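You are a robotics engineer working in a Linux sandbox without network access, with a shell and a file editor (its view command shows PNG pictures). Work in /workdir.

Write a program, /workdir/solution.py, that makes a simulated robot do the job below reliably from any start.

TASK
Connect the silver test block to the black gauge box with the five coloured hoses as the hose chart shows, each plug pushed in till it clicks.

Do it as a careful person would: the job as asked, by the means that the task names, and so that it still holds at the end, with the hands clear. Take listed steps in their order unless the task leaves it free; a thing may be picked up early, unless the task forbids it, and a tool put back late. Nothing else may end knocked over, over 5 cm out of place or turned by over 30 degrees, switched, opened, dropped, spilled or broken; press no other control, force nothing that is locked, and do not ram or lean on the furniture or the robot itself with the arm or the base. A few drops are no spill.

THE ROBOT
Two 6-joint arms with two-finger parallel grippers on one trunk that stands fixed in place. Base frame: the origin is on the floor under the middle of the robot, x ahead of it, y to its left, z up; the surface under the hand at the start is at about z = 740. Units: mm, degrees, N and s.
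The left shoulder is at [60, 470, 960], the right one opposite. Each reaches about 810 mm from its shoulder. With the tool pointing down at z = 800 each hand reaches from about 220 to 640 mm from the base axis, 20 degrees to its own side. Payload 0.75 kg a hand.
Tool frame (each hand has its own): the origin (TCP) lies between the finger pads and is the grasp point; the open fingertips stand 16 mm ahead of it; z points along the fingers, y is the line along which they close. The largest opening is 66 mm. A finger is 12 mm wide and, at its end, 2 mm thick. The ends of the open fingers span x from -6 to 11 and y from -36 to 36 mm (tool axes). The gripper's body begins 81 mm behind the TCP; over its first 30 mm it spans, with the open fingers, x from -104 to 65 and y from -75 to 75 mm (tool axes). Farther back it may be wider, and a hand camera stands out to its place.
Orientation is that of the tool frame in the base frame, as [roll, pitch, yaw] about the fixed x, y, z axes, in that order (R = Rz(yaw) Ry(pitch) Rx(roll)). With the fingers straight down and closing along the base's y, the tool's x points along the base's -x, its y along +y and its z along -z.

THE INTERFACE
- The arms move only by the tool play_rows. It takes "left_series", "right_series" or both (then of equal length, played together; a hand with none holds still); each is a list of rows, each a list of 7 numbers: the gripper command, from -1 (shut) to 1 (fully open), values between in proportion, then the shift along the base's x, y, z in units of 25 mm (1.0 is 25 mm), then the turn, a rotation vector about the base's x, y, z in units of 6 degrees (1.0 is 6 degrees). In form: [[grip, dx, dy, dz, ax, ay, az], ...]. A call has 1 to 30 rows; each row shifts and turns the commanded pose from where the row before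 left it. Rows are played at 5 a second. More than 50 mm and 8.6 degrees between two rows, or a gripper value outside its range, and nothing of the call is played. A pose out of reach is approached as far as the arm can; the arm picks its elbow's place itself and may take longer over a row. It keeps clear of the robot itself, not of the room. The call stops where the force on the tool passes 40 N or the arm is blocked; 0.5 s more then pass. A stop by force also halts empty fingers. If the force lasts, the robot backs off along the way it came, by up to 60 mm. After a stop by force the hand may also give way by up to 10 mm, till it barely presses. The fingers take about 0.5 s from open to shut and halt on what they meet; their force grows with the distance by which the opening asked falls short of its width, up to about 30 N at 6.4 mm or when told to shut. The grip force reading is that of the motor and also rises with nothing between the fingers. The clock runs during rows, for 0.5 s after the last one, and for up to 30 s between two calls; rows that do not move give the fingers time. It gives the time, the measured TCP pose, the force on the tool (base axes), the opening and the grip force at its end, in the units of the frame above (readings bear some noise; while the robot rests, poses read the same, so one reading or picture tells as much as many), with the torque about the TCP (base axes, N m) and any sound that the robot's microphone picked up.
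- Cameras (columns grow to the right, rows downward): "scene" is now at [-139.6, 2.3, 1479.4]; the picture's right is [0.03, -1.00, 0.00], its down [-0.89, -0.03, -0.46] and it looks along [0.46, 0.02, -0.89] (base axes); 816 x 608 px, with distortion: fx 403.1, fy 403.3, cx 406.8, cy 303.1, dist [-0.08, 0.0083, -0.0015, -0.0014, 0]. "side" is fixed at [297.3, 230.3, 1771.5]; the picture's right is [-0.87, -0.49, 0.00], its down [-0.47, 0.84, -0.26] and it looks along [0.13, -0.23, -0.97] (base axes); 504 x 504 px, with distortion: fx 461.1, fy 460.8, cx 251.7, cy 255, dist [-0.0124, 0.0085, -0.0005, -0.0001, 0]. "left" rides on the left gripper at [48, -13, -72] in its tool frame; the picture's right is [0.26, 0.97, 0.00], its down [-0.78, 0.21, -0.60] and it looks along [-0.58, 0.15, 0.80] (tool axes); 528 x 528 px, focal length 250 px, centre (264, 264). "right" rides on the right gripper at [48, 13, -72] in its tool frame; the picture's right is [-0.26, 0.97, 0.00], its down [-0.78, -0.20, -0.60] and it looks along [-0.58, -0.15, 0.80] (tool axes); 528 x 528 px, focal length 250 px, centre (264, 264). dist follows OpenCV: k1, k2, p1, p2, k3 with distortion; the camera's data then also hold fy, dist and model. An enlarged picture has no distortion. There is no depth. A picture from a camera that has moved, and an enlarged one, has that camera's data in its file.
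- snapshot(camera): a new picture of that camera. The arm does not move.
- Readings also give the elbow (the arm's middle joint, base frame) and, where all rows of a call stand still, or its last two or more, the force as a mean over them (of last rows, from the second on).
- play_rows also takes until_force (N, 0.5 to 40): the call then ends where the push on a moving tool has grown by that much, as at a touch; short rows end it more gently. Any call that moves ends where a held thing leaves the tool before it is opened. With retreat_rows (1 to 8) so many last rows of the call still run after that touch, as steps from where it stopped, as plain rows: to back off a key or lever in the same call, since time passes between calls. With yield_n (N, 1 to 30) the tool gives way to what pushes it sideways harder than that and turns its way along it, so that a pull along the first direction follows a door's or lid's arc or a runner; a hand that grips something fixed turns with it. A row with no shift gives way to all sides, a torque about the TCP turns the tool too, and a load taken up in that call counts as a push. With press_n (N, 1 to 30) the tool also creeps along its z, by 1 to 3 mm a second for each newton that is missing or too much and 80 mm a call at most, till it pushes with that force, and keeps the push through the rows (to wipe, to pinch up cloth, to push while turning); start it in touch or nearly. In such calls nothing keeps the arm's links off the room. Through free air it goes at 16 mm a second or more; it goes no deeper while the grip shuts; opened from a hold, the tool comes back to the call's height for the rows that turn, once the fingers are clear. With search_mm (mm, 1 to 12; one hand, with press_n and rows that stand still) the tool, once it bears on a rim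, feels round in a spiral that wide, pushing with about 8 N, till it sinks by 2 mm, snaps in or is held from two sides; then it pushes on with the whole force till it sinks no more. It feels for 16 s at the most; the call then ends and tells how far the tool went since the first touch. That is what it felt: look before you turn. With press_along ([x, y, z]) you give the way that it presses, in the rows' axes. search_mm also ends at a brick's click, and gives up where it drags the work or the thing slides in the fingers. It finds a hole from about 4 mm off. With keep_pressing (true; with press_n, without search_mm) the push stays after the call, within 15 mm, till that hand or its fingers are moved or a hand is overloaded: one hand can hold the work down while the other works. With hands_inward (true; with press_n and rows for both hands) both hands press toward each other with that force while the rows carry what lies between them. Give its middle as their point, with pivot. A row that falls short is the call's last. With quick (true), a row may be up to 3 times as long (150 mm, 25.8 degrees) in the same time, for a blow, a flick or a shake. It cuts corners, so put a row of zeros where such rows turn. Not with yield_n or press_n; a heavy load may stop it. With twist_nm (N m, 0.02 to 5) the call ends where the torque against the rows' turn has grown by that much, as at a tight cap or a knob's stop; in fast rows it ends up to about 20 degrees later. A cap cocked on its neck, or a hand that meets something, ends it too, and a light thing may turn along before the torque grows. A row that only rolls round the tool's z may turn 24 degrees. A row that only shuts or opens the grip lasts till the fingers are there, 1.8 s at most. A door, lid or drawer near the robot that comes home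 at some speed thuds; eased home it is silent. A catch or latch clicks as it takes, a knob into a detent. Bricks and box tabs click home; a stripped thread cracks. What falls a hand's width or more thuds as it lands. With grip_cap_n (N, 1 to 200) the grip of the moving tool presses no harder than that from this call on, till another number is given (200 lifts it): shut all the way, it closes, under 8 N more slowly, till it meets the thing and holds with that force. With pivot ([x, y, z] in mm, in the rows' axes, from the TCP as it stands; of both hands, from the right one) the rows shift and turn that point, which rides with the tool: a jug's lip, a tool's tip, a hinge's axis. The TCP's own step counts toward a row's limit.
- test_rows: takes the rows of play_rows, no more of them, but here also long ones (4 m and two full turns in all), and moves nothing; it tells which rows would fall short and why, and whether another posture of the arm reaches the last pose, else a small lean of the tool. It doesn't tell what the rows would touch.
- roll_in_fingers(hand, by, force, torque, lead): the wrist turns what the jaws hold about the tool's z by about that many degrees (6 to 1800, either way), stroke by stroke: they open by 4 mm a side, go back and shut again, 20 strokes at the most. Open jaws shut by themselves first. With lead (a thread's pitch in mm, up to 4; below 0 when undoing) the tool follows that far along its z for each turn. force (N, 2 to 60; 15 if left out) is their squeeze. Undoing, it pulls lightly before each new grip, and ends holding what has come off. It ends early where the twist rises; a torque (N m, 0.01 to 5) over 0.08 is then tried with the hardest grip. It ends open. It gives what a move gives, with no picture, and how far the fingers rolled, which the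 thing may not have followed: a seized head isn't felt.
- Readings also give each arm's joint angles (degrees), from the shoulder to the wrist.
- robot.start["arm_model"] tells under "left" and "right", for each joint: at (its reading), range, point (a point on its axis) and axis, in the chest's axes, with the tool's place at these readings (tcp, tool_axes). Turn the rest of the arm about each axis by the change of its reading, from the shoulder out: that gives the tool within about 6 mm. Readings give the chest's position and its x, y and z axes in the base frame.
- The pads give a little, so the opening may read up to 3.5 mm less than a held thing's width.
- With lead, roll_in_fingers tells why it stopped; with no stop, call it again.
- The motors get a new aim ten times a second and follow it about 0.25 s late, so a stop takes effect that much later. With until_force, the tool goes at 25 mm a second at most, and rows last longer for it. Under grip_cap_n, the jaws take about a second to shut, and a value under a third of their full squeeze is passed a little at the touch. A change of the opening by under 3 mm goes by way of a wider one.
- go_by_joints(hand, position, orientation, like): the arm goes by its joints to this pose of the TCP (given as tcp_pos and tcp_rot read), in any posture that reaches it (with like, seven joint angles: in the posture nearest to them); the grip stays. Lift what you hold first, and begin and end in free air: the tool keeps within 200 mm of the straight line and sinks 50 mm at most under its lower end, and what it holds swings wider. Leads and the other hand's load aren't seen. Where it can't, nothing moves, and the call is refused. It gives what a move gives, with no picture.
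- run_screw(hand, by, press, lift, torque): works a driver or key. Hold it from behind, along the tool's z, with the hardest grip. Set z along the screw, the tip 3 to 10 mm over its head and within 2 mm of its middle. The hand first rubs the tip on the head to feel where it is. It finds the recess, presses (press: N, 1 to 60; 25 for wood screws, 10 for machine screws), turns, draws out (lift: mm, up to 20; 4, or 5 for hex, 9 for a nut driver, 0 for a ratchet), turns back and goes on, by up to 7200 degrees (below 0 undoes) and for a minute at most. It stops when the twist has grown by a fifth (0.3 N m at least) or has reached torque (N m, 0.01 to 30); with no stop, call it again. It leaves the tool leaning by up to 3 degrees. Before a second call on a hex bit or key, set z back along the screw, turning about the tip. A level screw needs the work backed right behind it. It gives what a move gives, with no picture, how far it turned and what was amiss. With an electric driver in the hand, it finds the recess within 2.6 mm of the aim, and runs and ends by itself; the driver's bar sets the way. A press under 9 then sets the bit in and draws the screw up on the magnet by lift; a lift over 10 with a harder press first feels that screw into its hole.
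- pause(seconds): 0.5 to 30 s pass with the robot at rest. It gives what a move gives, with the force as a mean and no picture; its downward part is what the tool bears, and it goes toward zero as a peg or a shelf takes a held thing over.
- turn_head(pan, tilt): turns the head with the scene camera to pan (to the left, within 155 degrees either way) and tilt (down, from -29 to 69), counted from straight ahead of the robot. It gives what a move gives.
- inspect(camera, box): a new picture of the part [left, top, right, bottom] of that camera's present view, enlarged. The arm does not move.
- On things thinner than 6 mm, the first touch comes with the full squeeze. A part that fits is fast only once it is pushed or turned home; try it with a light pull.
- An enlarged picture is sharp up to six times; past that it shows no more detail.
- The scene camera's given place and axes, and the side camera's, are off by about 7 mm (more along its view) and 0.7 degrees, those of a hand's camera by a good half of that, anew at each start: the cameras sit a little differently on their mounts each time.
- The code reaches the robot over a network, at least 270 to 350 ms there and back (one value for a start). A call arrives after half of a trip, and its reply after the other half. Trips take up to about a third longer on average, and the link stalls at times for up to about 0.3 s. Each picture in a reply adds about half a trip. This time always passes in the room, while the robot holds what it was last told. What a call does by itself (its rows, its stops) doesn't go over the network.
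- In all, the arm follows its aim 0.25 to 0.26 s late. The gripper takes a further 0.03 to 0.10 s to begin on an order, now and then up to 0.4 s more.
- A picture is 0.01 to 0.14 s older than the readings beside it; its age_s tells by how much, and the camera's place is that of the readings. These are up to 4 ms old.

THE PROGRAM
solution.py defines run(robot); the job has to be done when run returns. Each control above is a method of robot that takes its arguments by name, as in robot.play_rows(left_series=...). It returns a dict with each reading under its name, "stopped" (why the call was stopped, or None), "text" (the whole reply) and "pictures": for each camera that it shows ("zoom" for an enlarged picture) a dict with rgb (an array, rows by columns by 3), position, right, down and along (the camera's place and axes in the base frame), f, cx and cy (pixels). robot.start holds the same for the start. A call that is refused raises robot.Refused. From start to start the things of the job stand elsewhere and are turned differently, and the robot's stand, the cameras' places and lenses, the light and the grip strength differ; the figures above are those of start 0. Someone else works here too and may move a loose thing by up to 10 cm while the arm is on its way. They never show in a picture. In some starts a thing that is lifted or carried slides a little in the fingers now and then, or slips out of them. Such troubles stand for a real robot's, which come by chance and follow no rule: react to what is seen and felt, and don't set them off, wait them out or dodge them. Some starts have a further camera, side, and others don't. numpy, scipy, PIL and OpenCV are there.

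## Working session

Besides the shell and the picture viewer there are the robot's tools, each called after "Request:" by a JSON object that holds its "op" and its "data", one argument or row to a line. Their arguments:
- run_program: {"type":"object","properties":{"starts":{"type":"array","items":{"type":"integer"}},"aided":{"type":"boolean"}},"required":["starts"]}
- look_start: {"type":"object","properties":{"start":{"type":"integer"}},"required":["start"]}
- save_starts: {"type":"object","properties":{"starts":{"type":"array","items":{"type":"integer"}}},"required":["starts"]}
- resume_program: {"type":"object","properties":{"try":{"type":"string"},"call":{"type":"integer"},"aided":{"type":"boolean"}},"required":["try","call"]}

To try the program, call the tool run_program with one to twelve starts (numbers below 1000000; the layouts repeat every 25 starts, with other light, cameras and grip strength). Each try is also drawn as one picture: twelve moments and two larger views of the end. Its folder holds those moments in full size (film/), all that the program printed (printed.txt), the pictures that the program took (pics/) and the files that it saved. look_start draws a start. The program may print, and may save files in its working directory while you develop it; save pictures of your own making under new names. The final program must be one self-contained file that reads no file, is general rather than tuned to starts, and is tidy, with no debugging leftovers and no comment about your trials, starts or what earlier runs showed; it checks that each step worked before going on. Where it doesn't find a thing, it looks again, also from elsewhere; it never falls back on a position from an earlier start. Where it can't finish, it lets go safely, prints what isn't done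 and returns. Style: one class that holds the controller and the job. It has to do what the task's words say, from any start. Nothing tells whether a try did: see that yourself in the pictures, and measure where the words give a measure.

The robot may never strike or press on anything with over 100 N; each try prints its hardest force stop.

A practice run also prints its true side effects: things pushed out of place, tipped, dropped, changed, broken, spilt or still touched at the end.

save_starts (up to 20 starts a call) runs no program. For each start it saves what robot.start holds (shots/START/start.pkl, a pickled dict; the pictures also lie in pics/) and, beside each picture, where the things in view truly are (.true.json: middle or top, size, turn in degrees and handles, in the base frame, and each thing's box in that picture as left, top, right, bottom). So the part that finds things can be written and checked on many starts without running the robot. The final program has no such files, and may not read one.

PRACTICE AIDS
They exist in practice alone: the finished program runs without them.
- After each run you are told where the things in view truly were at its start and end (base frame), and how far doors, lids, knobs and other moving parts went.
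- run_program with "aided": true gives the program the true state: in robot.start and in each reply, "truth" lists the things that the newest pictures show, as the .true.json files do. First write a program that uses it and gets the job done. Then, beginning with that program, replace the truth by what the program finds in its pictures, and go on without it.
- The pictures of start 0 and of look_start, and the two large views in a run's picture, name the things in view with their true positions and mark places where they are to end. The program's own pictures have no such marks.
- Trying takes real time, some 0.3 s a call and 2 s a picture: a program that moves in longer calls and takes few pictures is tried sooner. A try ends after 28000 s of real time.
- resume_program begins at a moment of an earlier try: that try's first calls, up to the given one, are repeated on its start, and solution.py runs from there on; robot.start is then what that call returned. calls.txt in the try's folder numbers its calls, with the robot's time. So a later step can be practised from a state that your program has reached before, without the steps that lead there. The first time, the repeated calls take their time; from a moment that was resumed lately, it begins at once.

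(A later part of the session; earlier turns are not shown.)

```bash
cd /workdir && sed -n 1,460p src/d_job.py
```

```text
# ---------------------------------------------------------------- the job

class HoseJob:
    """Moves the arms, looks, and connects one hose after the other."""

    def __init__(self, robot):
        self.robot = robot
        start = robot.start
        chest = np.array(start["chest position"])
        self.arms = {hand: make_arm(start["arm_model"][hand], chest) for hand in HANDS}
        self.pose, self.joints, self.clicks = {}, {}, 0
        self.read(start)
        self.aim = dict(self.joints)            # where the motors are pulling each joint
        self.opening = dict.fromkeys(HANDS, FULL_OPENING)
        self.mat, self.camera = {}, {}
        for hand in HANDS:
            pos, axes = self.pose[hand]
            camera = self.camera[hand] = make_view(start["pictures"][hand], 0)
            camera.pos, camera.axes = axes.T @ (camera.pos - pos), axes.T @ camera.axes
            camera.listed_pos = camera.pos
        self.skew = {hand: np.eye(3) for hand in HANDS}         # true tool axes within the read ones
        self.offset = {hand: np.zeros(3) for hand in HANDS}     # a hand's places less the survey's
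        self.boxes, self.held, self.latched = {}, {}, set()
        self.setbacks = Counter()
        self.misses, self.fumbles = Counter(), Counter()        # failed grasps of each plug, and of its hose

    # ------------------------------------------------------------ moving

    def read(self, reply):
        self.reply = reply
        self.listen(reply)
        for hand, arm in self.arms.items():
            self.pose[hand] = (np.array(reply[f"{hand}_tcp_pos"]),
                               Rotation.from_euler("xyz", reply[f"{hand}_tcp_rot"], degrees=True).as_matrix())
            self.joints[hand] = inverse(arm, *self.pose[hand], np.radians(reply[f"{hand}_joint angles"])[arm.used])

    def listen(self, reply):
        self.clicks += any(word in str(reply.get("heard")) for word in ("snap", "click"))

    def row(self, hand, before, after):
        return [float(v) for v in (2 * self.opening[hand] / FULL_OPENING - 1, *(after[0] - before[0]) / 25,
                                   *np.degrees(turn_between(before[1], after[1])) / 6)]

    def play(self, paths, rest=1):
        """Leads each hand's aim through its poses; False if the arms were stopped or fell short."""
        paths = {hand: path + path[-1:] * rest for hand, path in paths.items()}
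        rows = {hand: [self.row(hand, *pair) for pair in zip(path, path[1:])] for hand, path in paths.items()}
        for first in range(0, max(map(len, rows.values())), 30):
            self.read(self.robot.play_rows(**{f"{hand}_series": rows[hand][first:first + 30] for hand in rows}))
            if self.reply["stopped"]:
                note("STOPPED", self.reply["stopped"])  #dbg
                self.aim.update({hand: self.joints[hand] for hand in paths})
            if "out of reach" in self.reply["text"]: note("SHORT", [k + str(v) for k, v in self.reply.items() if "out of reach" in k])  #dbg
            if self.reply["stopped"] or "out of reach" in self.reply["text"]:
                return False
        return True

    def aimed(self, hand, aim=None):
        return forward(self.arms[hand], self.aim[hand] if aim is None else aim)[:2]

    def settle_aim(self, hand, aim, ways):
        """After a free move, a joint that has turned trails its aim by its friction band."""
        joints = self.joints[hand]
        self.aim[hand] = joints + np.where(ways != 0, PLAY * ways, np.clip(aim - joints, -PLAY, PLAY))

    def line(self, hand, joints, goal, count):
        """Joint angles along a straight move that starts and ends gently."""
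        arm = self.arms[hand]
        pos, axes, _ = forward(arm, joints)
        short = turn_between(axes, goal[1])
        for swing in (short, short - 2 * np.pi * unit(short)):
            path = [joints]
            for part in np.linspace(0, 1, count + 1)[1:]:
                part = (part + part * part * (3 - 2 * part)) / 2
                place = pos + part * (goal[0] - pos)
                path.append(inverse(arm, place, leaned(arm, place, turn(part * swing) @ axes), path[-1]))
            if abs(path[-1][5]) < arm.range[5, 1] + np.radians(15):
                break
        return list(np.clip(path[1:], *(arm.range + np.radians([1.5, -1.5])).T))

    def move(self, *stages, step=30.0):
        """Moves the hands through free air; each stage gives a pose for every hand that moves."""
        tracks = {hand: [self.joints[hand]] for hand in stages[0]}
        for stage in stages:
            count = 1
            for hand, (pos, axes) in stage.items():
                now = self.aimed(hand, tracks[hand][-1])
                swing = np.degrees(np.linalg.norm(turn_between(now[1], axes)))
                count = max(count, np.linalg.norm(pos - now[0]) / step, swing / (5.5 if swing < 110 else 3.0))
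            for hand, goal in stage.items():
                tracks[hand] += self.line(hand, tracks[hand][-1], goal, int(np.ceil(count)))
        aims, ways = {}, {}
        for hand, track in tracks.items():
            lead = np.clip(self.aim[hand] - track[0], -PLAY, PLAY)
            aims[hand], ways[hand] = [self.aim[hand]], np.zeros(6)
            for i, (before, after) in enumerate(zip(track, track[1:])):
                turning = abs(after - before) * len(track) > np.radians(0.15)
                ways[hand] = np.where(turning, np.sign(after - before), ways[hand])
                wanted = np.where(ways[hand] != 0, PLAY * ways[hand], lead)
                if i == 0:
                    lead = wanted
                    aims[hand].append(before + lead)
                lead = lead + np.clip(wanted - lead, -0.5 * PLAY, 0.5 * PLAY) if i < len(track) - 2 else wanted
                aims[hand].append(after + lead)
        arrived = self.play(self.thinned({hand: [self.aimed(hand, aim) for aim in aims[hand]] for hand in aims}))
        if self.reply["stopped"]:
            return False
        for hand in aims:
            self.settle_aim(hand, aims[hand][-1], ways[hand])
            note("  move", hand, stages[-1][hand][0], "err", self.pose[hand][0] - stages[-1][hand][0], np.degrees(turn_between(stages[-1][hand][1], self.pose[hand][1])))  #dbg
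        return arrived or (len(stages) > 1 and self.move(*stages[1:], step=step))

    @staticmethod
    def thinned(paths):
        """The same paths, with more poses where a step is too long for one row."""
        result = {hand: path[:1] for hand, path in paths.items()}
        for i in range(1, len(next(iter(paths.values())))):
            steps = {hand: (path[i][0] - path[i - 1][0], turn_between(path[i - 1][1], path[i][1]))
                     for hand, path in paths.items()}
            count = int(max(max(np.linalg.norm(shift) / 48, np.degrees(np.linalg.norm(swing)) / 8.3)
                            for shift, swing in steps.values())) + 1
            for hand, (shift, swing) in steps.items():
                pos, axes = paths[hand][i - 1]
                result[hand] += [(pos + shift * k / count, turn(swing * k / count) @ axes) for k in range(1, count + 1)]
        return result

    def joint_step(self, hand, shift):
        """The joints' part in a short shift; rather than raise the shoulder, the tool tilts."""
        jacobian = forward(self.arms[hand], self.joints[hand])[2] * np.c_[[1, 1, 1, 40, 40, 40]]
        change = np.linalg.lstsq(jacobian, np.r_[shift, 0, 0, 0], rcond=1e-3)[0]
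        if change[1] < 0:
            change = np.linalg.lstsq(jacobian * [1, 0, 1, 1, 1, 1], np.r_[shift, 0, 0, 0], rcond=1e-3)[0]
        return change

    def step_aim(self, hand, change):
        """The aims that turn the joints by change against their friction, and the ways they turn."""
        joints = self.joints[hand]
        ways = np.sign(change) * (abs(change) > np.radians(0.03))
        return np.where(ways != 0, joints + change + PLAY * ways, self.aim[hand]), ways

    def glide(self, hand, goal):
        """A short, exact shift through free air."""
        shift = goal - self.pose[hand][0]
        aim, ways = self.step_aim(hand, self.joint_step(hand, shift))
        if self.pull_joints({hand: aim}, int(np.linalg.norm(shift) / 3) + 1):
            self.settle_aim(hand, aim, ways)
        note("  glide", hand, shift @ self.boxes[hand].axes, "err", (self.pose[hand][0] - goal) @ self.boxes[hand].axes, ways.astype(int))  #dbg

    def pull_joints(self, aims, rows=1):
        """Sets the motors' aims outright, as is needed to push with a known force."""
        paths = {hand: [self.aimed(hand, step) for step in np.linspace(self.aim[hand], aim, rows + 1)]
                 for hand, aim in aims.items()}
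        arrived = self.play(self.thinned(paths))
        if arrived:
            self.aim.update(aims)
        return arrived

    def relax(self, hands):
        self.pull_joints({hand: self.joints[hand] for hand in hands})

    def touch(self, hand, way, most):
        """Moves the fingertips by short steps till they meet something; False if they do not."""
        for _ in range(int(most / 2.5)):
            start = self.pose[hand][0]
            self.glide(hand, start + 2.5 * way)
            if (self.pose[hand][0] - start) @ way < 1.2:
                return True
        return False

    def load(self, hand, force):
        """How far each motor's aim has to lead its joint for the tool to push with this force."""
        return forward(self.arms[hand], self.joints[hand])[2][:3].T @ force / 1000 / STIFFNESS

    def swing(self, hand, arc, angle):
        """Leads the hand to this angle on an arc, with the force that it takes; False if it does not get there."""
        arm, tangent = self.arms[hand], np.cross(arc.axis, arc.radius)
        mm, ahead = np.degrees(1 / np.linalg.norm(tangent)), None
        for _ in range(20):
            now = self.pose[hand][0] - arc.pivot
            done = np.degrees(np.arctan2(now @ tangent, now @ arc.radius))
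            arc.force += 0 if ahead is None else 0.3 * (ahead - done) / mm
            note("swing", hand, done, arc.force, now - turn(arc.axis * np.radians(done)) @ arc.radius, self.reply[hand + "_ft_force"], self.reply[hand + "_finger_gap"])  #dbg
            if (angle - done if angle else done) < 3 * mm or abs(arc.force) > 22:
                break
            ahead = done + np.clip(angle - done, -6 * mm, 8 * mm)
            # The tool tips no farther than the thing has, or it would lever the loaded finger off it.
            rot, tipping = (turn(arc.axis * np.radians(part)) for part in (ahead, min(done, ahead)))
            goal = arc.pivot + rot @ arc.radius
            joints = inverse(arm, goal, leaned(arm, goal, tipping @ arc.upright), self.joints[hand])
            lead = self.load(hand, arc.force * rot @ unit(tangent) - 3 * UP) + PLAY * np.sign(joints - self.joints[hand])
            if not self.pull_joints({hand: joints + lead}, 2):
                break
        return abs(angle - done) < 10 * mm and self.reply[f"{hand}_finger_gap"] > 3

    def grip(self, hands, opening):
        self.opening.update(dict.fromkeys(hands, opening))
        self.play({hand: [self.pose[hand]] for hand in hands}, rest=4)

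    def in_reach(self, hand, pos, axes):
        """Whether the hand can go there, also with its aim leading it by some mm."""
        reply = self.robot.test_rows(**{f"{hand}_series": [self.row(hand, self.pose[hand], (pos - [3, 0, 8], axes))]})
        return "every row is in reach" in reply["text"]

    def park(self, hands=HANDS):
        """Takes the hands up and out of the scene camera's view."""
        self.move({hand: (np.r_[self.pose[hand][0][:2], max(self.pose[hand][0][2], BENCH + 150)], self.pose[hand][1])
                   for hand in hands},
                  {hand: (np.array([300, 470 * SIDE[hand], 980]), tool_axes(45 * SIDE[hand])) for hand in hands},
                  step=38)

    # ------------------------------------------------------------ looking

    def picture(self, camera, box=None):
        reply = self.robot.inspect(camera=camera, box=box) if box else self.robot.snapshot(camera=camera)
        self.listen(reply)
        return reply["pictures"]["zoom" if box else camera]

    def look(self, hand, points=None):
        """A view of the hand's camera in tool axes, enlarged to these points."""
        camera = self.camera[hand]
        view = make_view(self.picture(hand, None if points is None else frame_round(camera, points, True)),
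                         self.mat[hand])
        axes = view.axes @ camera.axes.T
        self.pose[hand] = (view.pos - axes @ camera.listed_pos, axes)
        self.joints[hand] = inverse(self.arms[hand], *self.pose[hand], self.joints[hand])
        view.pos, view.axes = camera.pos, camera.axes
        return view

    def hide_fingers(self, view, hand):
        for side in (1, -1):
            hide(view, finger_points(self.reply[f"{hand}_finger_gap"], side))
        return view

    def calibrate(self):
        """Finds from the open fingers where each hand camera truly sits."""
        for spot in ([350, 190, 900], [320, 120, 870], [380, 60, 930]):
            hands = [hand for hand in HANDS if hand not in self.mat]
            if not hands:
                return
            self.move({hand: (np.multiply(spot, [1, SIDE[hand], 1]) + [0, 60 * SIDE[hand], 0],
                              tool_axes(-45 * SIDE[hand], 25)) for hand in hands}, step=38)
            for hand in hands:
                picture, camera = self.picture(hand), self.camera[hand]
                mat = mat_colour(picture)
                view = make_view(picture, mat)
                view.pos, view.axes = camera.listed_pos, camera.axes
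                light = np.log(cv2.GaussianBlur(view.rgb.mean(2), (0, 0), 1) + 5)
                on_fingers = project(view, finger_outline(view.pos)[0] * [1, 1.2, 1] - [0, 0, 12])
                dark = np.median(sample(light, on_fingers[None]))
                found = fit(view, finger_outline, ramp(light, dark + 0.55, dark + 0.25), np.zeros(3), np.eye(3),
                            [6, 6, 6, 0.3, 0.3, 0.3], reach=9)
                note("mount", hand, found.pos, found.quality, mat); shot(view, found)  #dbg
                if found.quality > 0.4:
                    camera.pos, self.mat[hand] = camera.listed_pos - found.pos, mat
                camera.mat = mat
        self.mat = {**{hand: self.camera[hand].mat for hand in HANDS}, **self.mat}

    def survey(self):
        """Finds the boxes and maps the bench with the scene camera; False if a box is not found."""
        for pan, tilt in ((0, 52), (8, 47), (-8, 57)):
            if "scene" not in self.camera:
                self.read(self.robot.turn_head(pan=pan, tilt=tilt))
                self.camera["scene"] = make_view(self.picture("scene"), 0)
            pictures = [self.picture("scene", frame_round(self.camera["scene"],
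                                                          lattice([190, 700], ys, [BENCH, BENCH + 70])))
                        for ys in ([480, -20], [20, -500])]
            self.mat.setdefault("scene", mat_colour(pictures[1]))
            views = [make_view(picture, self.mat["scene"]) for picture in pictures]
            boxes = {hand: find_box(views, hand) for hand in HANDS}
            if all(boxes.values()):
                self.boxes, self.bench = boxes, map_bench(views, boxes)
                tones = top_view(views, SOCKET_Z)
                self.latched = {end for end in self.latched if self.in_socket(tones, *end)}
                return True
            del self.camera["scene"]
        return False

    def sight_sockets(self):
        """Relates each hand's readings to the survey, by the row of sockets that it serves."""
        hands = list(HANDS)
        for back, height in ((40, 95), (10, 110), (70, 100)):
            if hands:
                self.move({hand: (box.pos + box.axes @ [-back, 0, height], tool_axes(yaw_of(box.axes[:, 0]), PITCH))
                           for hand, box in self.boxes.items() if hand in hands})
            for hand in list(hands):
                view, box = self.hide_fingers(self.look(hand), hand), self.boxes[hand]
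                pos, axes = self.pose[hand]
                row = find_row(view, SOCKET_PITCH[hand], (box.pos - pos) @ axes, axes.T @ box.axes)
                if row:
                    self.skew[hand] = turn_onto(row[1], box.axes[:, 1] @ axes)
                    self.offset[hand] = pos + self.true_axes(hand) @ row[0] - box.pos
                    note("offset", hand, self.offset[hand])  #dbg
                    hands.remove(hand)

    def socket(self, hand, colour):
        """The socket that the chart gives to this hose, as surveyed."""
        box = self.boxes[hand]
        return box.pos + box.axes[:, 1] * SOCKET_PITCH[hand] * (2 - CHART[colour][HANDS.index(hand)])

    def in_socket(self, tones, colour, hand):
        body = lattice(range(-22, -5, 3), range(-6, 7, 2), [0]) @ self.boxes[hand].axes.T + self.socket(hand, colour)
        seen = likeness(tones[cell_of(body)], colour).mean()
        if seen < 0.6: note("GONE", colour, hand, seen)  #dbg
        return seen > 0.42

    def open_ends(self, colour):
        return [hand for hand in HANDS if (colour, hand) not in self.latched]

    def under_box(self, colour, course):
        """If the course ends under the gauge box: how far behind its face the hose passes each end of it."""
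        box, half, depths = self.boxes["right"], BOX_SIZE["right"][1] / 2, {}
        for hand in HANDS:
            beside = lattice(range(-60, 90), SIDE[hand] * (half + np.arange(5, 31, 5)), [0])
            seen = self.bench.maps[colour][cell_of(box.pos + beside @ box.axes.T)] > 0.5
            if seen.sum() > 8:
                depths[hand] = np.median(beside[seen, 0])
        tips = (course[[0, -1]] - box.pos[:2]) @ box.axes[:2, :2]
        at_box = np.any((tips[:, 0] > -25) & (abs(tips[:, 1]) < half + 25))
        return depths if at_box and max(depths.values(), default=-60) > -12 else {}

    def find_hose(self, colour):
        """Its course from left to right, its loose plugs by hand, and what lies on each part; or None."""
        maps, ends = self.bench.maps, self.open_ends(colour)
        course = trace_hose(thin_parts(maps[colour]), self.bench.hidden)
        if len(course) < 25:
            return None
        tips = course[[0, -1]]
        leftness = tips[:, 1] if len(ends) == 2 else (SIDE[ends[0]] * distance(tips, self.socket(OTHER[ends[0]], colour)))
        course = course if leftness[0] > leftness[1] else course[::-1]
        best = {}
        for plug in find_plugs(maps[colour], MAP_CORNER):
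            away = distance(course[[0, -1]], plug.pos)
            hand, rank = HANDS[away.argmin()], plug.score - 0.25 * (away.min() > 45)
            if hand in ends and rank > best.get(hand, (0.9,))[0]:
                best[hand] = rank, plug
        plugs = {hand: plug for hand, (_, plug) in best.items()}

        def lying_on(places, least):
            cells = cell_of(places)
            return {other for other in COLOURS if other != colour
                    and np.sum((maps[other][cells] > 0.5) & (maps[colour][cells] < 0.4)) >= least}

        for plug in plugs.values():
            plug.under = lying_on(lattice(range(-10, 9, 2), range(-6, 7, 2)) @ heading(plug.yaw)[:2, :2].T
                                  + plug.pos[:2], 6)
        hose = SimpleNamespace(course=course, plugs=plugs, under=lying_on(course[20:-20], 2), pinned={})
        if len(ends) == 2 and length_of(course) < HOSE_LENGTH - 40 and self.setbacks[colour] < 2:
            hose.pinned = self.under_box(colour, course)
        note("hose", colour, round(length_of(course)), hose.under, hose.pinned or "", [(h, p.pos[:2], p.yaw, round(p.score, 2), p.under) for h, p in plugs.items()])  #dbg
        return hose

    # ------------------------------------------------------------ picking up

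    def posture(self, hand, colour):
        """Pitch and roll of the tool at a socket: as upright as reach allows, with the wrist well bent."""
        inward = self.boxes[hand].axes[:, 0]
        plug = self.socket(hand, colour) + self.offset[hand] - 15 * inward

        def cost(lean):
            fingers = tool_axes(yaw_of(inward), *lean)[:, 2]
            reach = plug - (WRIST + 10) * fingers - self.arms[hand].points[1]
            span = np.linalg.norm(reach)
            forearm = turn(unit(np.cross(UP, reach)) * np.arccos(min(span / ARM, 1))) @ unit(reach)
            bend = np.degrees(np.arccos(forearm @ fingers))
            return (((lean[0] - PITCH) / 6) ** 2 + (lean[1] / 18) ** 2 + (max(0, span - 530) / 12) ** 2
                    + (max(0, 30 - bend) / 3) ** 2)

        return min(lattice(np.arange(PITCH, 33, 2), range(-42, 43, 2)), key=cost)

    def collides(self, points, latched):
        """Whether any of these surveyed places is in a box or in one of these plugs."""
        for hand, box in self.boxes.items():
            depth, width, height = ((points - box.pos) @ box.axes).T
            if np.any((depth > -2) & (depth < BOX_SIZE[hand][0] + 4) & (abs(width) < BOX_SIZE[hand][1] / 2 + 4)
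                      & (height < 34)):
                return True
        return any(np.all(abs((points - self.socket(hand, colour)) @ self.boxes[hand].axes) < [42, 11, 12], 1).any()
                   for colour, hand in latched)

    def grasps(self, hand, place, direction, pitch, latched):
        """Shift, axes and opening of the clear grasps of a surveyed plug or hose, the most upright first."""
        pitch = pitch + np.clip(np.degrees(np.arcsin(direction[2])), -10, 10)
        for twist, lean in lattice([0, -10, 10], [0, 8, 14, 20, 26, 32, -8, -14, -19, -24, -30]):
            axes = tool_axes(yaw_of(direction) + twist, pitch, lean * np.sign(direction[1]))
            if wrist_span(self.arms[hand], place + self.offset[hand] - axes @ IN_HAND, axes) > LONGEST_SPAN - 5:
                continue
            for opening in (GRASP_OPENING, NARROW_OPENING)[int(abs(lean) > 15):]:
                points = place + (hand_points(opening) - IN_HAND) @ axes.T
                lift = UP * max(0, BENCH - points[:, 2].min())
                if not self.collides(points + lift, latched):
                    yield lift - axes @ IN_HAND, axes, opening
                    break

    def grasp_pose(self, hand, place, seen, direction, pitch):
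        """The first clear grasp in reach of what the survey has at place and the hand has seen; or None."""
        for shift, axes, opening in self.grasps(hand, place, direction, pitch, self.latched):
            if self.in_reach(hand, seen + shift, axes):
                note("  grasp", hand, axes[:, 2], opening)  #dbg
                return SimpleNamespace(pos=seen + shift, axes=axes, opening=opening)
        return None

    def hover(self, places):
        """Takes hands, with their fingers apart, above surveyed places given with a yaw and a pitch."""
        self.opening.update(dict.fromkeys(places, GRASP_OPENING))
        above = {hand: (np.maximum(pos + self.offset[hand] - 15 * heading(yaw)[:, 0], [260, -np.inf, LYING_Z + 75]),
                        tool_axes(yaw, pitch)) for hand, (pos, yaw, pitch) in places.items()}
        return self.move({hand: (pos + 60 * UP, axes) for hand, (pos, axes) in above.items()}, above)

    def look_down(self, hand, place, reach):
        """A view of the bench round a place, and the corner and colours of its top view."""
        pos, axes = self.pose[hand]
        view = self.look(hand, (place + lattice([-reach, reach], [-reach, reach], [0]) - pos) @ axes)
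        pos, axes = self.pose[hand]
        corner = np.round(place[:2]) - 120
        return view, corner, top_view([self.hide_fingers(view, hand)], place[2], corner, (240, 240), axes, pos)

    def spot_plug(self, hand, colour, surveyed):
        """The surveyed plug as the hand above it sees it; or None."""
        guess, way = surveyed.pos + self.offset[hand], heading(surveyed.yaw)[:, 0]
        view, corner, tones = self.look_down(hand, guess, 55)
        plugs = [plug for plug in find_plugs(likeness(tones, colour), corner) if distance(plug.pos, guess) < 55]
        note("spot", hand, [(p.pos[:2] - guess[:2], p.yaw, round(p.score, 2), round(p.hose, 2)) for p in plugs])  #dbg
        for plug in plugs[:2]:
            yaws = [plug.yaw, plug.yaw + 180] + [surveyed.yaw] * int(abs(heading(plug.yaw)[:, 0] @ way) < 0.98)
            found = max((self.measure_plug(hand, colour, view, np.r_[plug.pos[:2], guess[2]], yaw) for yaw in yaws),
                        key=lambda found: found.quality + 0.03 * found.axes[:, 0] @ way)
            if found.quality > 0.45:
                # Fingers that reach down to the bench would trap a neighbouring hose under the plug.
                beside = lattice(range(-8, 9, 2), range(-16, 17)) @ heading(plug.yaw)[:2, :2].T + plug.pos[:2] - corner
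                crowded = any(np.sum(read_map(likeness(tones, other), beside) > 0.5) > 20
                              for other in COLOURS if other != colour)
                surveyed.raised = 3.5 * crowded * UP
                if crowded: note("CROWDED", hand)  #dbg
                return found
        return None

    def measure_plug(self, hand, colour, view, guess, yaw):
        """Fits a lying plug whose place is known to within some mm."""
        pos, axes = self.pose[hand]
        found = seek_plug(view, colour, (guess - pos) @ axes, axes.T @ heading(yaw), 8, range(-10, 11, 5), [-6, 0, 6])
        note("lying", hand, pos + axes @ found.pos, pos + axes @ found.pos - guess, "yaw", yaw_of(axes @ found.axes[:, 0]), "rel", found.pos, self.pitch_in_hand(found), "q", found.quality); shot(view, found)  #dbg
        return SimpleNamespace(pos=pos + axes @ found.pos, axes=axes @ found.axes, quality=found.quality)

    def close_in(self, colour, plugs, lying, pitch):
        """Brings the open fingers round the plugs, looking on the way; returns the hands that failed."""
        hands, off = list(plugs), {}
        for height, allowance in ((22, 0), (0, 0), (0, 3), (0, 5)):
            goals = {hand: self.grasp_pose(hand, plugs[hand].pos + plugs[hand].raised, lying[hand].pos + plugs[hand].raised,
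                                           lying[hand].axes[:, 0], pitch[hand]) for hand in hands}
            if not all(goals.values()):
                return [hand for hand in hands if not goals[hand]]
            self.opening.update({hand: goal.opening if height == 0 else GRASP_OPENING for hand, goal in goals.items()})
            self.move({hand: (goal.pos - height * goal.axes[:, 2], goal.axes) for hand, goal in goals.items()},
                      step=12 if height else 6)
            for hand, goal in goals.items():
                last = lying[hand]
                view = self.look_down(hand, last.pos, 26)[0]
                lying[hand] = self.measure_plug(hand, colour, view, last.pos, yaw_of(last.axes[:, 0]))
                if lying[hand].quality < 0.42:
                    return [hand]
```

```bash
cd /workdir && sed -n 460,901p src/d_job.py
```

```text
                    return [hand]
                pos, axes = self.pose[hand]
                blocked = UP * np.clip(pos[2] - goal.pos[2], 0, allowance)
                off[hand] = abs((goal.pos + blocked + lying[hand].pos - last.pos - pos) @ axes)
            hands = [hand for hand in hands if np.any(off[hand] > [3, 3, 2.5])]
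            if not hands:
                break
        return [hand for hand in hands if off[hand].max() > 5]

    def check_hold(self, hand, colour, view=None):
        """Measures where the plug sits in the fingers, and tells whether it can be plugged in so."""
        gap, last = self.reply[f"{hand}_finger_gap"], self.held[hand]
        last.firm = False
        if not 12 < gap < 17.5:
            note("EMPTY", hand, gap)  #dbg
            return False
        view = view or self.look(hand, IN_HAND + lattice([-26, 26], [-12, 12], [-8, 10]))
        plug = fit_plug(view, colour, last.pos, last.axes)
        if plug.quality < max(0.6, last.quality - 0.05):
            sought = seek_plug(view, colour, IN_HAND + [0, 0, 2], tool_axes(0, PITCH).T, 9, [0], range(-44, 21, 4))
            plug = max(plug, sought, key=lambda found: found.quality)
        note("held", hand, plug.pos, "pitch", self.pitch_in_hand(plug), "yaw", np.degrees(plug.axes[1, 0]), "q", plug.quality, "gap", gap); shot(view, plug)  #dbg
        if plug.quality > 0.45:
            plug.firm = 14 < self.pitch_in_hand(plug) < 42 and plug.pos[2] < FINGER_TIP + 1.5
            self.held[hand] = plug
        if not self.held[hand].firm: note("BADHOLD", hand)  #dbg
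        return self.held[hand].firm

    @staticmethod
    def pitch_in_hand(plug):
        return np.degrees(np.arcsin(plug.axes[2, 0]))

    def pick(self, colour, plugs, lift=45.0):
        """Takes up all these plugs, one with each hand, or none; False if none."""
        pitch = {hand: self.posture(hand, colour)[0] for hand in plugs}
        lying, askew = {}, list(plugs)
        for _ in range(2):
            if askew:
                self.hover({hand: (plugs[hand].pos, plugs[hand].yaw, pitch[hand]) for hand in askew})
            lying.update({hand: self.spot_plug(hand, colour, plugs[hand]) for hand in askew})
            askew = [hand for hand in askew if lying[hand] and lying[hand].axes[:, 0] @ heading(plugs[hand].yaw)[:, 0] < 0.8]
            for hand in askew:
                plugs[hand].yaw = yaw_of(lying[hand].axes[:, 0])
        failed = [hand for hand in plugs if not lying[hand]] or askew or self.close_in(colour, plugs, lying, pitch)
        if not failed:
            self.relax(plugs)
            self.grip(plugs, 0)
            down = {hand: self.pose[hand] for hand in plugs}
            self.move({hand: (pos + lift * (UP - lying[hand].axes[:, 0] / 3), axes)
                       for hand, (pos, axes) in down.items()}, step=15)
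            for hand in plugs:
                self.held[hand] = SimpleNamespace(pos=IN_HAND, axes=tool_axes(0, pitch[hand]).T, quality=1)
            failed = [hand for hand in plugs if not self.check_hold(hand, colour)]
            if failed:
                self.move({hand: (pos + 5 * UP, axes) for hand, (pos, axes) in down.items()}, step=15)
        if failed:
            note("MISSED", failed)  #dbg
            for hand in failed:
                self.misses[colour, hand] += 1
            self.let_go(list(plugs))
        return not failed

    def let_go(self, hands, back=0.0):
        """Opens the fingers and draws them off, also back from the pin's side."""
        self.grip(hands, GRASP_OPENING)
        for hand in hands:
            self.held.pop(hand, None)
        self.move({hand: (self.pose[hand][0] + self.pose[hand][1] @ [back, 0, -55], self.pose[hand][1])
                   for hand in hands}, step=15)

    # ------------------------------------------------------------ making room

    def clear_spot(self, hand, colour, stub, taker):
        """Place and yaw at which a hand lets go so that the plug, stub from its fingers, lies free for the taker."""
        side = SIDE[taker]
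        own = ndimage.binary_dilation(self.bench.maps[colour] > 0.4, disc(4))
        room = ndimage.distance_transform_edt(self.bench.bare | own)
        spots = lattice(range(280, 521, 10), side * np.arange(-20, 360, 10), [LYING_Z])
        other, choices = OTHER[hand], []
        for yaw in side * np.array(LAY_YAWS):
            way = heading(yaw)[:, 0]
            score = np.min([np.minimum(room[cell_of(spots + k * way)], 40) for k in (-20, 0, 20, 35)], 0)
            score = score - 0.05 * distance(spots, [340, 200 * side]) + 0.1 * abs(yaw)
            for arm in (self.arms[hand], self.arms[taker]):
                score -= 0.5 * np.maximum(0, wrist_span(arm, spots, tool_axes(yaw, PITCH)) - (LONGEST_SPAN - 45))
            score -= np.maximum(0, 270 - (spots - stub * way)[:, 0])
            if other in self.held or (colour, other) in self.latched:
                anchor = self.pose[other][0] if other in self.held else self.socket(other, colour)
                score -= np.maximum(0, distance(spots - stub * way, anchor) + stub - (HOSE_LENGTH - 60))
            choices.append((score.max(), spots[score.argmax()] - stub * way + self.offset[hand] * [1, 1, 0], yaw))
        return max(choices, key=lambda choice: choice[0])[1:]

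    def lay_down(self, hand, colour, stub=0.0, across=False):
        """Puts the plug or hose that the hand holds on a clear spot of its side of the bench, or across."""
        if self.reply[f"{hand}_finger_gap"] > 1.5:
            pitch = np.clip(self.pitch_in_hand(self.held[hand]), -10, 30) if hand in self.held else HOSE_PITCH
            spot, yaw = self.clear_spot(hand, colour, stub, OTHER[hand] if across else hand)
            note("LAY", hand, spot, yaw, stub)  #dbg
            start, axes = self.pose[hand][0], tool_axes(yaw, pitch)
            lifted = start + 40 * unit((spot - start) * [1, 1, 0]) + UP * max(0, BENCH + 100 - start[2])
            if self.move({hand: (lifted, self.pose[hand][1])}, {hand: (spot + 90 * UP, axes)}, step=20):
                self.move({hand: (spot + 14 * UP, axes)}, step=15)
            else:
                self.move({hand: (np.r_[self.pose[hand][0][:2], CARRY_Z], self.pose[hand][1])}, step=15)
        self.let_go([hand])

    def room_on_hose(self, maps, colour):
        """How far each cell of this hose is from the other colours; zero off the hose."""
        others = np.max([maps[other] for other in COLOURS if other != colour], 0) > 0.5
        others = cv2.morphologyEx(others.astype(np.uint8), cv2.MORPH_OPEN, disc(1)) > 0
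        return np.minimum(ndimage.distance_transform_edt(~others), 22) * (thin_parts(maps[colour]) > 0.5)

    def spot_hose(self, hand, colour, guess, direction):
        """Place and direction of a free part of the hose near guess, from a hand above it; or None."""
        _, corner, tones = self.look_down(hand, guess, 45)
        room = self.room_on_hose({other: likeness(tones, other) for other in COLOURS}, colour)
        cells = np.argwhere(room > 0)
        if len(cells) < 50:
            return None
        best = cells[np.argmax(room[tuple(cells.T)] - 0.4 * distance(cells + corner, guess))]
        near = cells[distance(cells, best) < 12]
        along = np.r_[np.linalg.svd(near - near.mean(0), full_matrices=False)[2][0], 0]
        note("take", hand, near.mean(0) + corner - guess[:2], yaw_of(along), room[tuple(best)])  #dbg
        return np.r_[near.mean(0) + corner, guess[2]], along * np.sign(along @ direction)

    def take_hose(self, hand, colour, place, direction):
        """Grips the hose near this surveyed place; False if the fingers did not get it alone."""
        self.hover({hand: (place, yaw_of(direction), HOSE_PITCH)})
        seen = place + self.offset[hand], direction
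        for height in (30, 7):
            seen = self.spot_hose(hand, colour, *seen)
            goal = seen and self.grasp_pose(hand, place, *seen, HOSE_PITCH)
            if not goal:
                return False
            self.opening[hand] = NARROW_OPENING
            self.move({hand: (goal.pos + height * UP, goal.axes)}, step=12)
        for opening in (12, 0):
            self.touch(hand, -UP, 25)
            self.relax([hand])
            self.grip([hand], opening)
        note("took", self.reply[f"{hand}_finger_gap"], self.reply[f"{hand}_ft_force"], self.pose[hand][0] - goal.pos)  #dbg
        return 2 < self.reply[f"{hand}_finger_gap"] < 9

    def fetch(self, hand, colour, course):
        """Draws a plug that cannot be gripped into the open by its hose; False if no part of it is free."""
        course = course if hand == "left" else course[::-1]
        unseen = max(0, HOSE_LENGTH + 25 * len(self.open_ends(colour)) - length_of(course))
        room = self.room_on_hose(self.bench.maps, colour)[cell_of(course)]
        stubs = np.r_[0, np.cumsum(distance(course[1:], course[:-1]))] + unseen
        usable = [i for i in range(5, len(course) - 5, 4) if stubs[i] > 45 and room[i] > 8 and course[i][0] > 225]
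        wanted = 45 + 35 * (self.fumbles[colour, hand] % 4)
        for i in sorted(usable, key=lambda i: abs(stubs[i] - wanted) - 8 * room[i])[:16]:
            place, direction = np.r_[course[i], HOSE_Z], np.r_[unit(course[i - 5] - course[i + 5]), 0]
            if self.grasp_pose(hand, place, place + self.offset[hand], direction, HOSE_PITCH):
                note("FETCH", hand, colour, course[i], stubs[i], room[i])  #dbg
                if self.take_hose(hand, colour, place, direction):
                    self.lay_down(hand, colour, min(stubs[i], 300))
                    self.misses[colour, hand] = 0
                else:
                    note("FUMBLED")  #dbg
                    self.let_go([hand])
                    self.fumbles[colour, hand] += 1
                return True
        return False

    def take_dial(self, hand, dial, edge, tipping):
        """Grips a dial from before and behind, to tip it round an edge; False if the fingers missed it."""
        arm, yaw = self.arms[hand], yaw_of(self.boxes["right"].axes[:, 0])
        leans = sorted(lattice(range(5, 46, 5), range(15, 41, 5)), key=np.linalg.norm)
        for twist, pitch in leans:
            axes = tool_axes(yaw - SIDE[hand] * (90 - twist), pitch)
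            if all(wrist_span(arm, edge + rot @ (dial - edge), rot @ axes) < LONGEST_SPAN - 12
                   for rot in (np.eye(3), tipping)):
                break
        note("dial grip", twist, pitch)  #dbg
        corner = axes @ [7.0, 0, FINGER_TIP]
        self.opening[hand] = FULL_OPENING
        self.move({hand: (dial - corner - 80 * axes[:, 2] + 50 * UP, axes)})
        for back, height in ((30, 20), (8, 10)):
            self.move({hand: (dial - corner - back * axes[:, 2] + height * UP, axes)}, step=12)
            view = self.look_down(hand, dial, 45)[0]
            pos, now = self.pose[hand]
            found = find_dial(view, (dial - pos) @ now, now.T)
            if found is None:
                return False
            note("   moved", pos + now @ found - dial)  #dbg
            dial = pos + now @ found
        self.opening[hand] = 60
        self.move(*({hand: (dial - corner + height * UP, axes)} for height in (5, -15)), step=6)
        note("down", self.pose[hand][0] + corner - dial, self.reply[hand + "_ft_force"])  #dbg
        self.relax([hand])
        self.grip([hand], 0)
        return 44 < self.reply[f"{hand}_finger_gap"] < 50

    def draw_out(self, colour, hose):
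        """Draws the hose out by its left plug while the right hand tips the gauge box off it."""
        box, free = self.boxes["right"], False
        if "left" not in hose.plugs or not self.pick(colour, {"left": hose.plugs["left"]}, lift=15):
            return
        dial, lever, axis, angle, pull = DIAL, DIAL[0], -box.axes[:, 1], 28, ([-20, 200, 60], [-60, 380, 150])
        if hose.pinned.get("left", 0) < 8:
            # The hose runs under the front edge, so the box goes backward, by a dial clear of the chart.
            dial, lever, axis = DIAL - [0, SOCKET_PITCH["right"], 0], DIAL[0] - BOX_SIZE["right"][0], -axis
            angle, pull = 15, ([-160, -45, 50], [-180, 190, 70])
        dial, to_edge = box.pos + self.offset["right"] + box.axes @ dial, -box.axes @ [lever, 0, SOCKET_Z + DIAL[2] - BENCH]
        if self.take_dial("right", dial, dial + to_edge, turn(axis * np.radians(angle))):
            (pos, upright), radius = self.pose["right"], 10 * UP - to_edge
            arc = SimpleNamespace(pivot=pos - radius, radius=radius, axis=axis, upright=upright, force=3.0)
            if self.swing("right", arc, angle):
                pos, axes = self.pose["left"]
                free = self.move(*({"left": (pos + shift, axes)} for shift in pull), step=15)
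            if self.reply["right_finger_gap"] > 40:
                self.swing("right", arc, 0)
        self.relax(["right"])
        self.grip(["right"], 60)
        self.park(["right"])
        across = free and self.pose["left"][0][1] > 450
        if across:
            self.move({"left": (np.array([340, 600, BENCH + 300]), tool_axes(45, PITCH))},
                      {"left": (np.array([300, 250, BENCH + 230]), tool_axes(0, PITCH))})
        if free:
            self.lay_down("left", colour, across=across)
        else:
            self.let_go(["left"])

    # ------------------------------------------------------------ plugging in

    def facing(self, hand, socket, true_axes, gap, aside=0.0):
        """The pose, as read, that holds the pin gap before the socket and aside of the line of sight."""
        plug, inward = self.held[hand], self.boxes[hand].axes[:, 0]
        true_axes = turn_onto(true_axes @ plug.axes[:, 0], inward) @ true_axes
        tip = plug.pos + PIN_TIP * plug.axes[:, 0] + [0, aside, 0]
        return socket - gap * inward - true_axes @ tip, true_axes @ self.skew[hand].T

    def sight_line(self, hand):
        """How far aside of the pin a socket has to be for the camera to see it between the fingers."""
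        eye = self.camera[hand].pos[1]
        return np.sign(eye) * np.clip(22 - 2.1 * abs(eye), -10, 0)

    def carry(self, colour, hose):
        """Takes the held plugs before their sockets; False if the hose caught on something."""
        ready = {}
        for hand in self.held:
            axes = tool_axes(yaw_of(self.boxes[hand].axes[:, 0]), *self.posture(hand, colour))
            pos, axes = self.facing(hand, self.socket(hand, colour) + self.offset[hand], axes, 60, self.sight_line(hand))
            ready[hand] = np.r_[pos[:2], CARRY_Z], axes
        now = {hand: self.pose[hand] for hand in ready}
        if len(ready) == 2 and not any(self.open_ends(other) for other in hose.under):
            # High and near the robot, other loops slide off it; laid down going forward, it pushes none away.
            stages = [{hand: (np.r_[max(pos[0] - 30, 260), pos[1], BENCH + 140], axes) for hand, (pos, axes) in now.items()},
                      {hand: (np.r_[np.clip(pos[0], 260, 300), pos[1], BENCH + 280], axes) for hand, (pos, axes) in now.items()},
                      {hand: (np.r_[max(pos[0] - 150, 270), pos[1], BENCH + 230], axes) for hand, (pos, axes) in ready.items()}]
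        else:
            stages = [{hand: (np.r_[(pos[:2] * 3 + ready[hand][0][:2]) / 4, BENCH + 130], axes)
                       for hand, (pos, axes) in now.items()},
                      {hand: (pos + [-40, 0, 55], axes) for hand, (pos, axes) in ready.items()}]
        if self.move(*stages, ready, step=25):
            return True
        lost = [hand for hand in ready if self.reply[f"{hand}_finger_gap"] < 3]
        if lost:
            self.let_go(lost)
        return bool(lost) and (not self.held or self.carry(colour, hose))

    def find_socket(self, hand, colour, guess, spread, reach):
        """Measures plug and socket in one picture, and from the socket the tool's true axes."""
        pos, axes = self.pose[hand]
        box, plug = self.boxes[hand], self.held[hand]
        near = (guess - pos) @ axes @ self.skew[hand]
        view = self.look(hand, np.vstack([plug.pos + lattice([-16, 22], [-9, 9], [-9, 9]),
                                          near + (11 + reach / 2) * lattice([0], [-1, 1], [-1, 1])]))
        if not self.check_hold(hand, colour, view):
            return None
        plug = self.held[hand]
        self.hide_fingers(view, hand)
        for length, radius in ((13.0, 8.7), (PIN_TIP, 3.2)):
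            hide(view, np.array([heading(0, roll) @ [x, 0, radius] for x in (0, length)
                                 for roll in range(0, 360, 30)]) @ plug.axes.T + plug.pos)
        pos, axes = self.pose[hand]
        true_axes = axes @ self.skew[hand]
        found = fit(view, socket_outline, likeness(view.tones, "brass"), (guess - pos) @ true_axes,
                    true_axes.T @ box.axes, [spread] * 3 + [min(spread / 2, 4)] * 3, reach)
        note("socket", hand, "q", found.quality, "shown", found.shown, "sd", found.sd[:3], np.degrees(found.sd[3:]), "rel", plug.axes.T @ (found.pos - plug.pos)); shot(view, found)  #dbg
        if found.quality < 0.3 or found.shown < 0.25:
            return None
        true_axes = box.axes @ found.axes.T
        self.skew[hand] = axes.T @ true_axes
        note("   at", pos + true_axes @ found.pos, pos + true_axes @ found.pos - guess, "skew", np.degrees(turn_between(np.eye(3), self.skew[hand])))  #dbg
        return pos + true_axes @ found.pos

    def true_axes(self, hand):
        return self.pose[hand][1] @ self.skew[hand]

    def mouth(self, hand, socket):
        """Where the tool is when the pin is at the mouth of the socket."""
        plug = self.held[hand]
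        return socket - self.true_axes(hand) @ (plug.pos + PIN_TIP * plug.axes[:, 0])

    def line_up(self, hand, colour):
        """Brings the pin just before its socket, and returns where that is."""
        guess, inward = self.socket(hand, colour) + self.offset[hand], self.boxes[hand].axes[:, 0]
        socket = None
        for aside in (0, 10, -10):
            self.move(*({hand: self.facing(hand, guess, self.true_axes(hand), gap, self.sight_line(hand) + aside)}
                        for gap in (52, 38)), step=10)
            socket = self.find_socket(hand, colour, guess, 10, 16)
            if socket is not None or not self.held[hand].firm:
                break
        if socket is None:
            return None
        self.offset[hand] = self.offset[hand] + socket - guess
        self.move({hand: self.facing(hand, socket, self.true_axes(hand), 22, 0.6 * self.sight_line(hand))}, step=4)
        socket = self.find_socket(hand, colour, socket, 3, 4)
        if socket is None:
            return None
        self.move({hand: self.facing(hand, socket, self.true_axes(hand), 14)}, step=4)
        self.glide(hand, self.mouth(hand, socket) - 10 * inward)
        closer = self.find_socket(hand, colour, socket, 1.2, 0)
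        if not self.held[hand].firm:
            return None
        socket = socket if closer is None else closer
        for gap in (7, 4.5, 2.5, 1):
            self.glide(hand, self.mouth(hand, socket) - gap * inward)
        note("lined", self.boxes[hand].axes.T @ self.true_axes(hand) @ self.held[hand].axes[:, 0] * 57.3, "q", np.degrees(self.joints[hand]))  #dbg
        return socket

    def astray(self, hand, socket):
        """Depth of the pin, and how far it is to the left of and above the socket's axis."""
        return (self.pose[hand][0] - self.mouth(hand, socket)) @ self.boxes[hand].axes

    def slide_in(self, hand, socket):
        """Slides the pin in as far as the catch with a few newtons; False if it meets the rim."""
        inward, clicks = self.boxes[hand].axes[:, 0], self.clicks
        force, short = 0.0, 0.0
        for _ in range(14):
            depth = self.astray(hand, socket)[0]
            change = self.joint_step(hand, (2 - 0.9 * short) * inward)
            force += 0.8 * short
            aim = self.aim[hand] + change if short else self.step_aim(hand, change)[0]
            if not self.pull_joints({hand: aim + self.load(hand, 0.8 * short * inward)}):
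                break
            short = np.clip(2 + depth - self.astray(hand, socket)[0], 0.01, 2)
            note("  slide F %.1f" % force, self.astray(hand, socket), "lead", np.degrees(self.aim[hand] - self.joints[hand]), self.reply[hand + "_ft_force"], self.reply.get("heard") or "")  #dbg
            if self.clicks > clicks or force > 6 or self.astray(hand, socket)[0] > SEAT + 2 - 1.75 * short:
                break
        return self.astray(hand, socket)[0] > SEAT - 3

    def press_home(self, hand, socket):
        """Raises the push step by step till the catch clicks."""
        inward, clicks, start = self.boxes[hand].axes[:, 0], self.clicks, self.astray(hand, socket)[0]
        for _ in range(8):
            change = self.joint_step(hand, 0.4 * inward) + self.load(hand, 2 * inward)
            moving = self.pull_joints({hand: self.aim[hand] + change})
            note("  press", self.astray(hand, socket), "lead", np.degrees(self.aim[hand] - self.joints[hand]), self.reply[hand + "_ft_force"], self.reply.get("heard") or "")  #dbg
            if self.clicks > clicks or not moving or self.astray(hand, socket)[0] > start + 6:
                break

    def plug_in(self, hand, colour):
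        """Latches the held plug in its socket and lets go of it; False if that did not work."""
        for _ in range(3):
            clicks = self.clicks
            socket = self.line_up(hand, colour)
            if socket is not None:
                seated = self.slide_in(hand, socket)
                if seated and self.clicks == clicks:
                    self.press_home(hand, socket)
                self.relax([hand])
                note("RESULT", colour, hand, "lean", self.posture(hand, colour), "seated", seated, "click", self.clicks > clicks, self.astray(hand, socket))  #dbg
                if self.clicks > clicks:
                    self.latched.add((colour, hand))
                    self.let_go([hand], back=8)
                    return True
            else: note("NOSOCKET", hand)  #dbg
            self.move({hand: (self.pose[hand][0] - 25 * self.boxes[hand].axes[:, 0], self.pose[hand][1])}, step=6)
            if not self.held[hand].firm:
                break
        return False

    # ------------------------------------------------------------ the whole job

    def graspable(self, hand, plug, latched):
        return any(self.grasps(hand, plug.pos, heading(plug.yaw)[:, 0], PITCH, latched))

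    def next_hose(self, hoses):
        """The first hose of the order in which the hoses get least in each other's way."""
        outwards = -np.array([self.boxes[hand].axes[:2, 0] for hand in HANDS])
        costs = {}
        for first, hose in hoses.items():
            sockets = np.array([self.socket(hand, first)[:2] for hand in HANDS])
            loop = np.vstack([sockets + 15 * outwards, hose_loop(sockets + 38 * outwards, outwards)])
            doubt = 10 + 0.07 * cdist(loop, sockets).min(1)
            for later, other in hoses.items():
                gaps = [np.maximum(distance(loop, plug.pos) - 16, 0) for plug in other.plugs.values()]
                blocked = sum(self.graspable(hand, plug, self.latched) and not self.graspable(
                    hand, plug, self.latched | {(first, end) for end in HANDS}) for hand, plug in other.plugs.items())
                costs[first, later] = (
                    sum(8 * np.exp(-0.5 * (gap / doubt) ** 2).max() for gap in gaps) + 20 * blocked
                    + sum(10 * (later in plug.under) for plug in hose.plugs.values()) + 9 * (later in hose.under)
                    + 3 * self.setbacks[first] + 0.003 * (other.course[:, 0].mean() - hose.course[:, 0].mean()))
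        order = min(permutations(hoses), key=lambda order: sum(
            costs[first, later] for i, first in enumerate(order) for later in order[i + 1:]))
        note("order", order, [round(costs[a, b], 1) for i, a in enumerate(order) for b in order[i + 1:]])  #dbg
        return order[0]

    def serve(self, colour, hose):
        """Connects a hose, or first frees it or brings an end of it to where its plug can be gripped."""
        note("==== connect", colour)  #dbg
        if hose.pinned:
            self.draw_out(colour, hose)
            return
        for hand in self.open_ends(colour):
            plug = hose.plugs.get(hand)
            if (not plug or plug.under or self.misses[colour, hand] > 1) and self.fetch(hand, colour, hose.course):
                return
        if hose.plugs and self.pick(colour, hose.plugs) and self.carry(colour, hose):
            for hand in list(self.held):
                self.plug_in(hand, colour)
        for hand in list(self.held):
            self.lay_down(hand, colour)

    def run(self):
        self.calibrate()
        for rounds_left in range(ROUNDS, -1, -1):
            self.park()
            if not self.survey():
                print("The test block or the gauge box is not to be found.")
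                break
            hoses = {colour: self.find_hose(colour) for colour in COLOURS if self.open_ends(colour)}
            hoses = {colour: hose for colour, hose in hoses.items() if hose}
            if not hoses or not rounds_left:
                break
            if rounds_left == ROUNDS:
                self.sight_sockets()
            colour = next((colour for colour in hoses if hoses[colour].pinned), None) or self.next_hose(hoses)
            before = len(self.latched)
            self.serve(colour, hoses[colour])
            self.setbacks[colour] += 0.5 * (len(self.latched) == before)
        missing = [f"{colour} hose at the {BOX_NAME[hand]}" for colour in COLOURS for hand in self.open_ends(colour)]
        print("Not connected: " + ", ".join(missing) if missing else "All five hoses are connected.")


def run(robot):
    HoseJob(robot).run()
```

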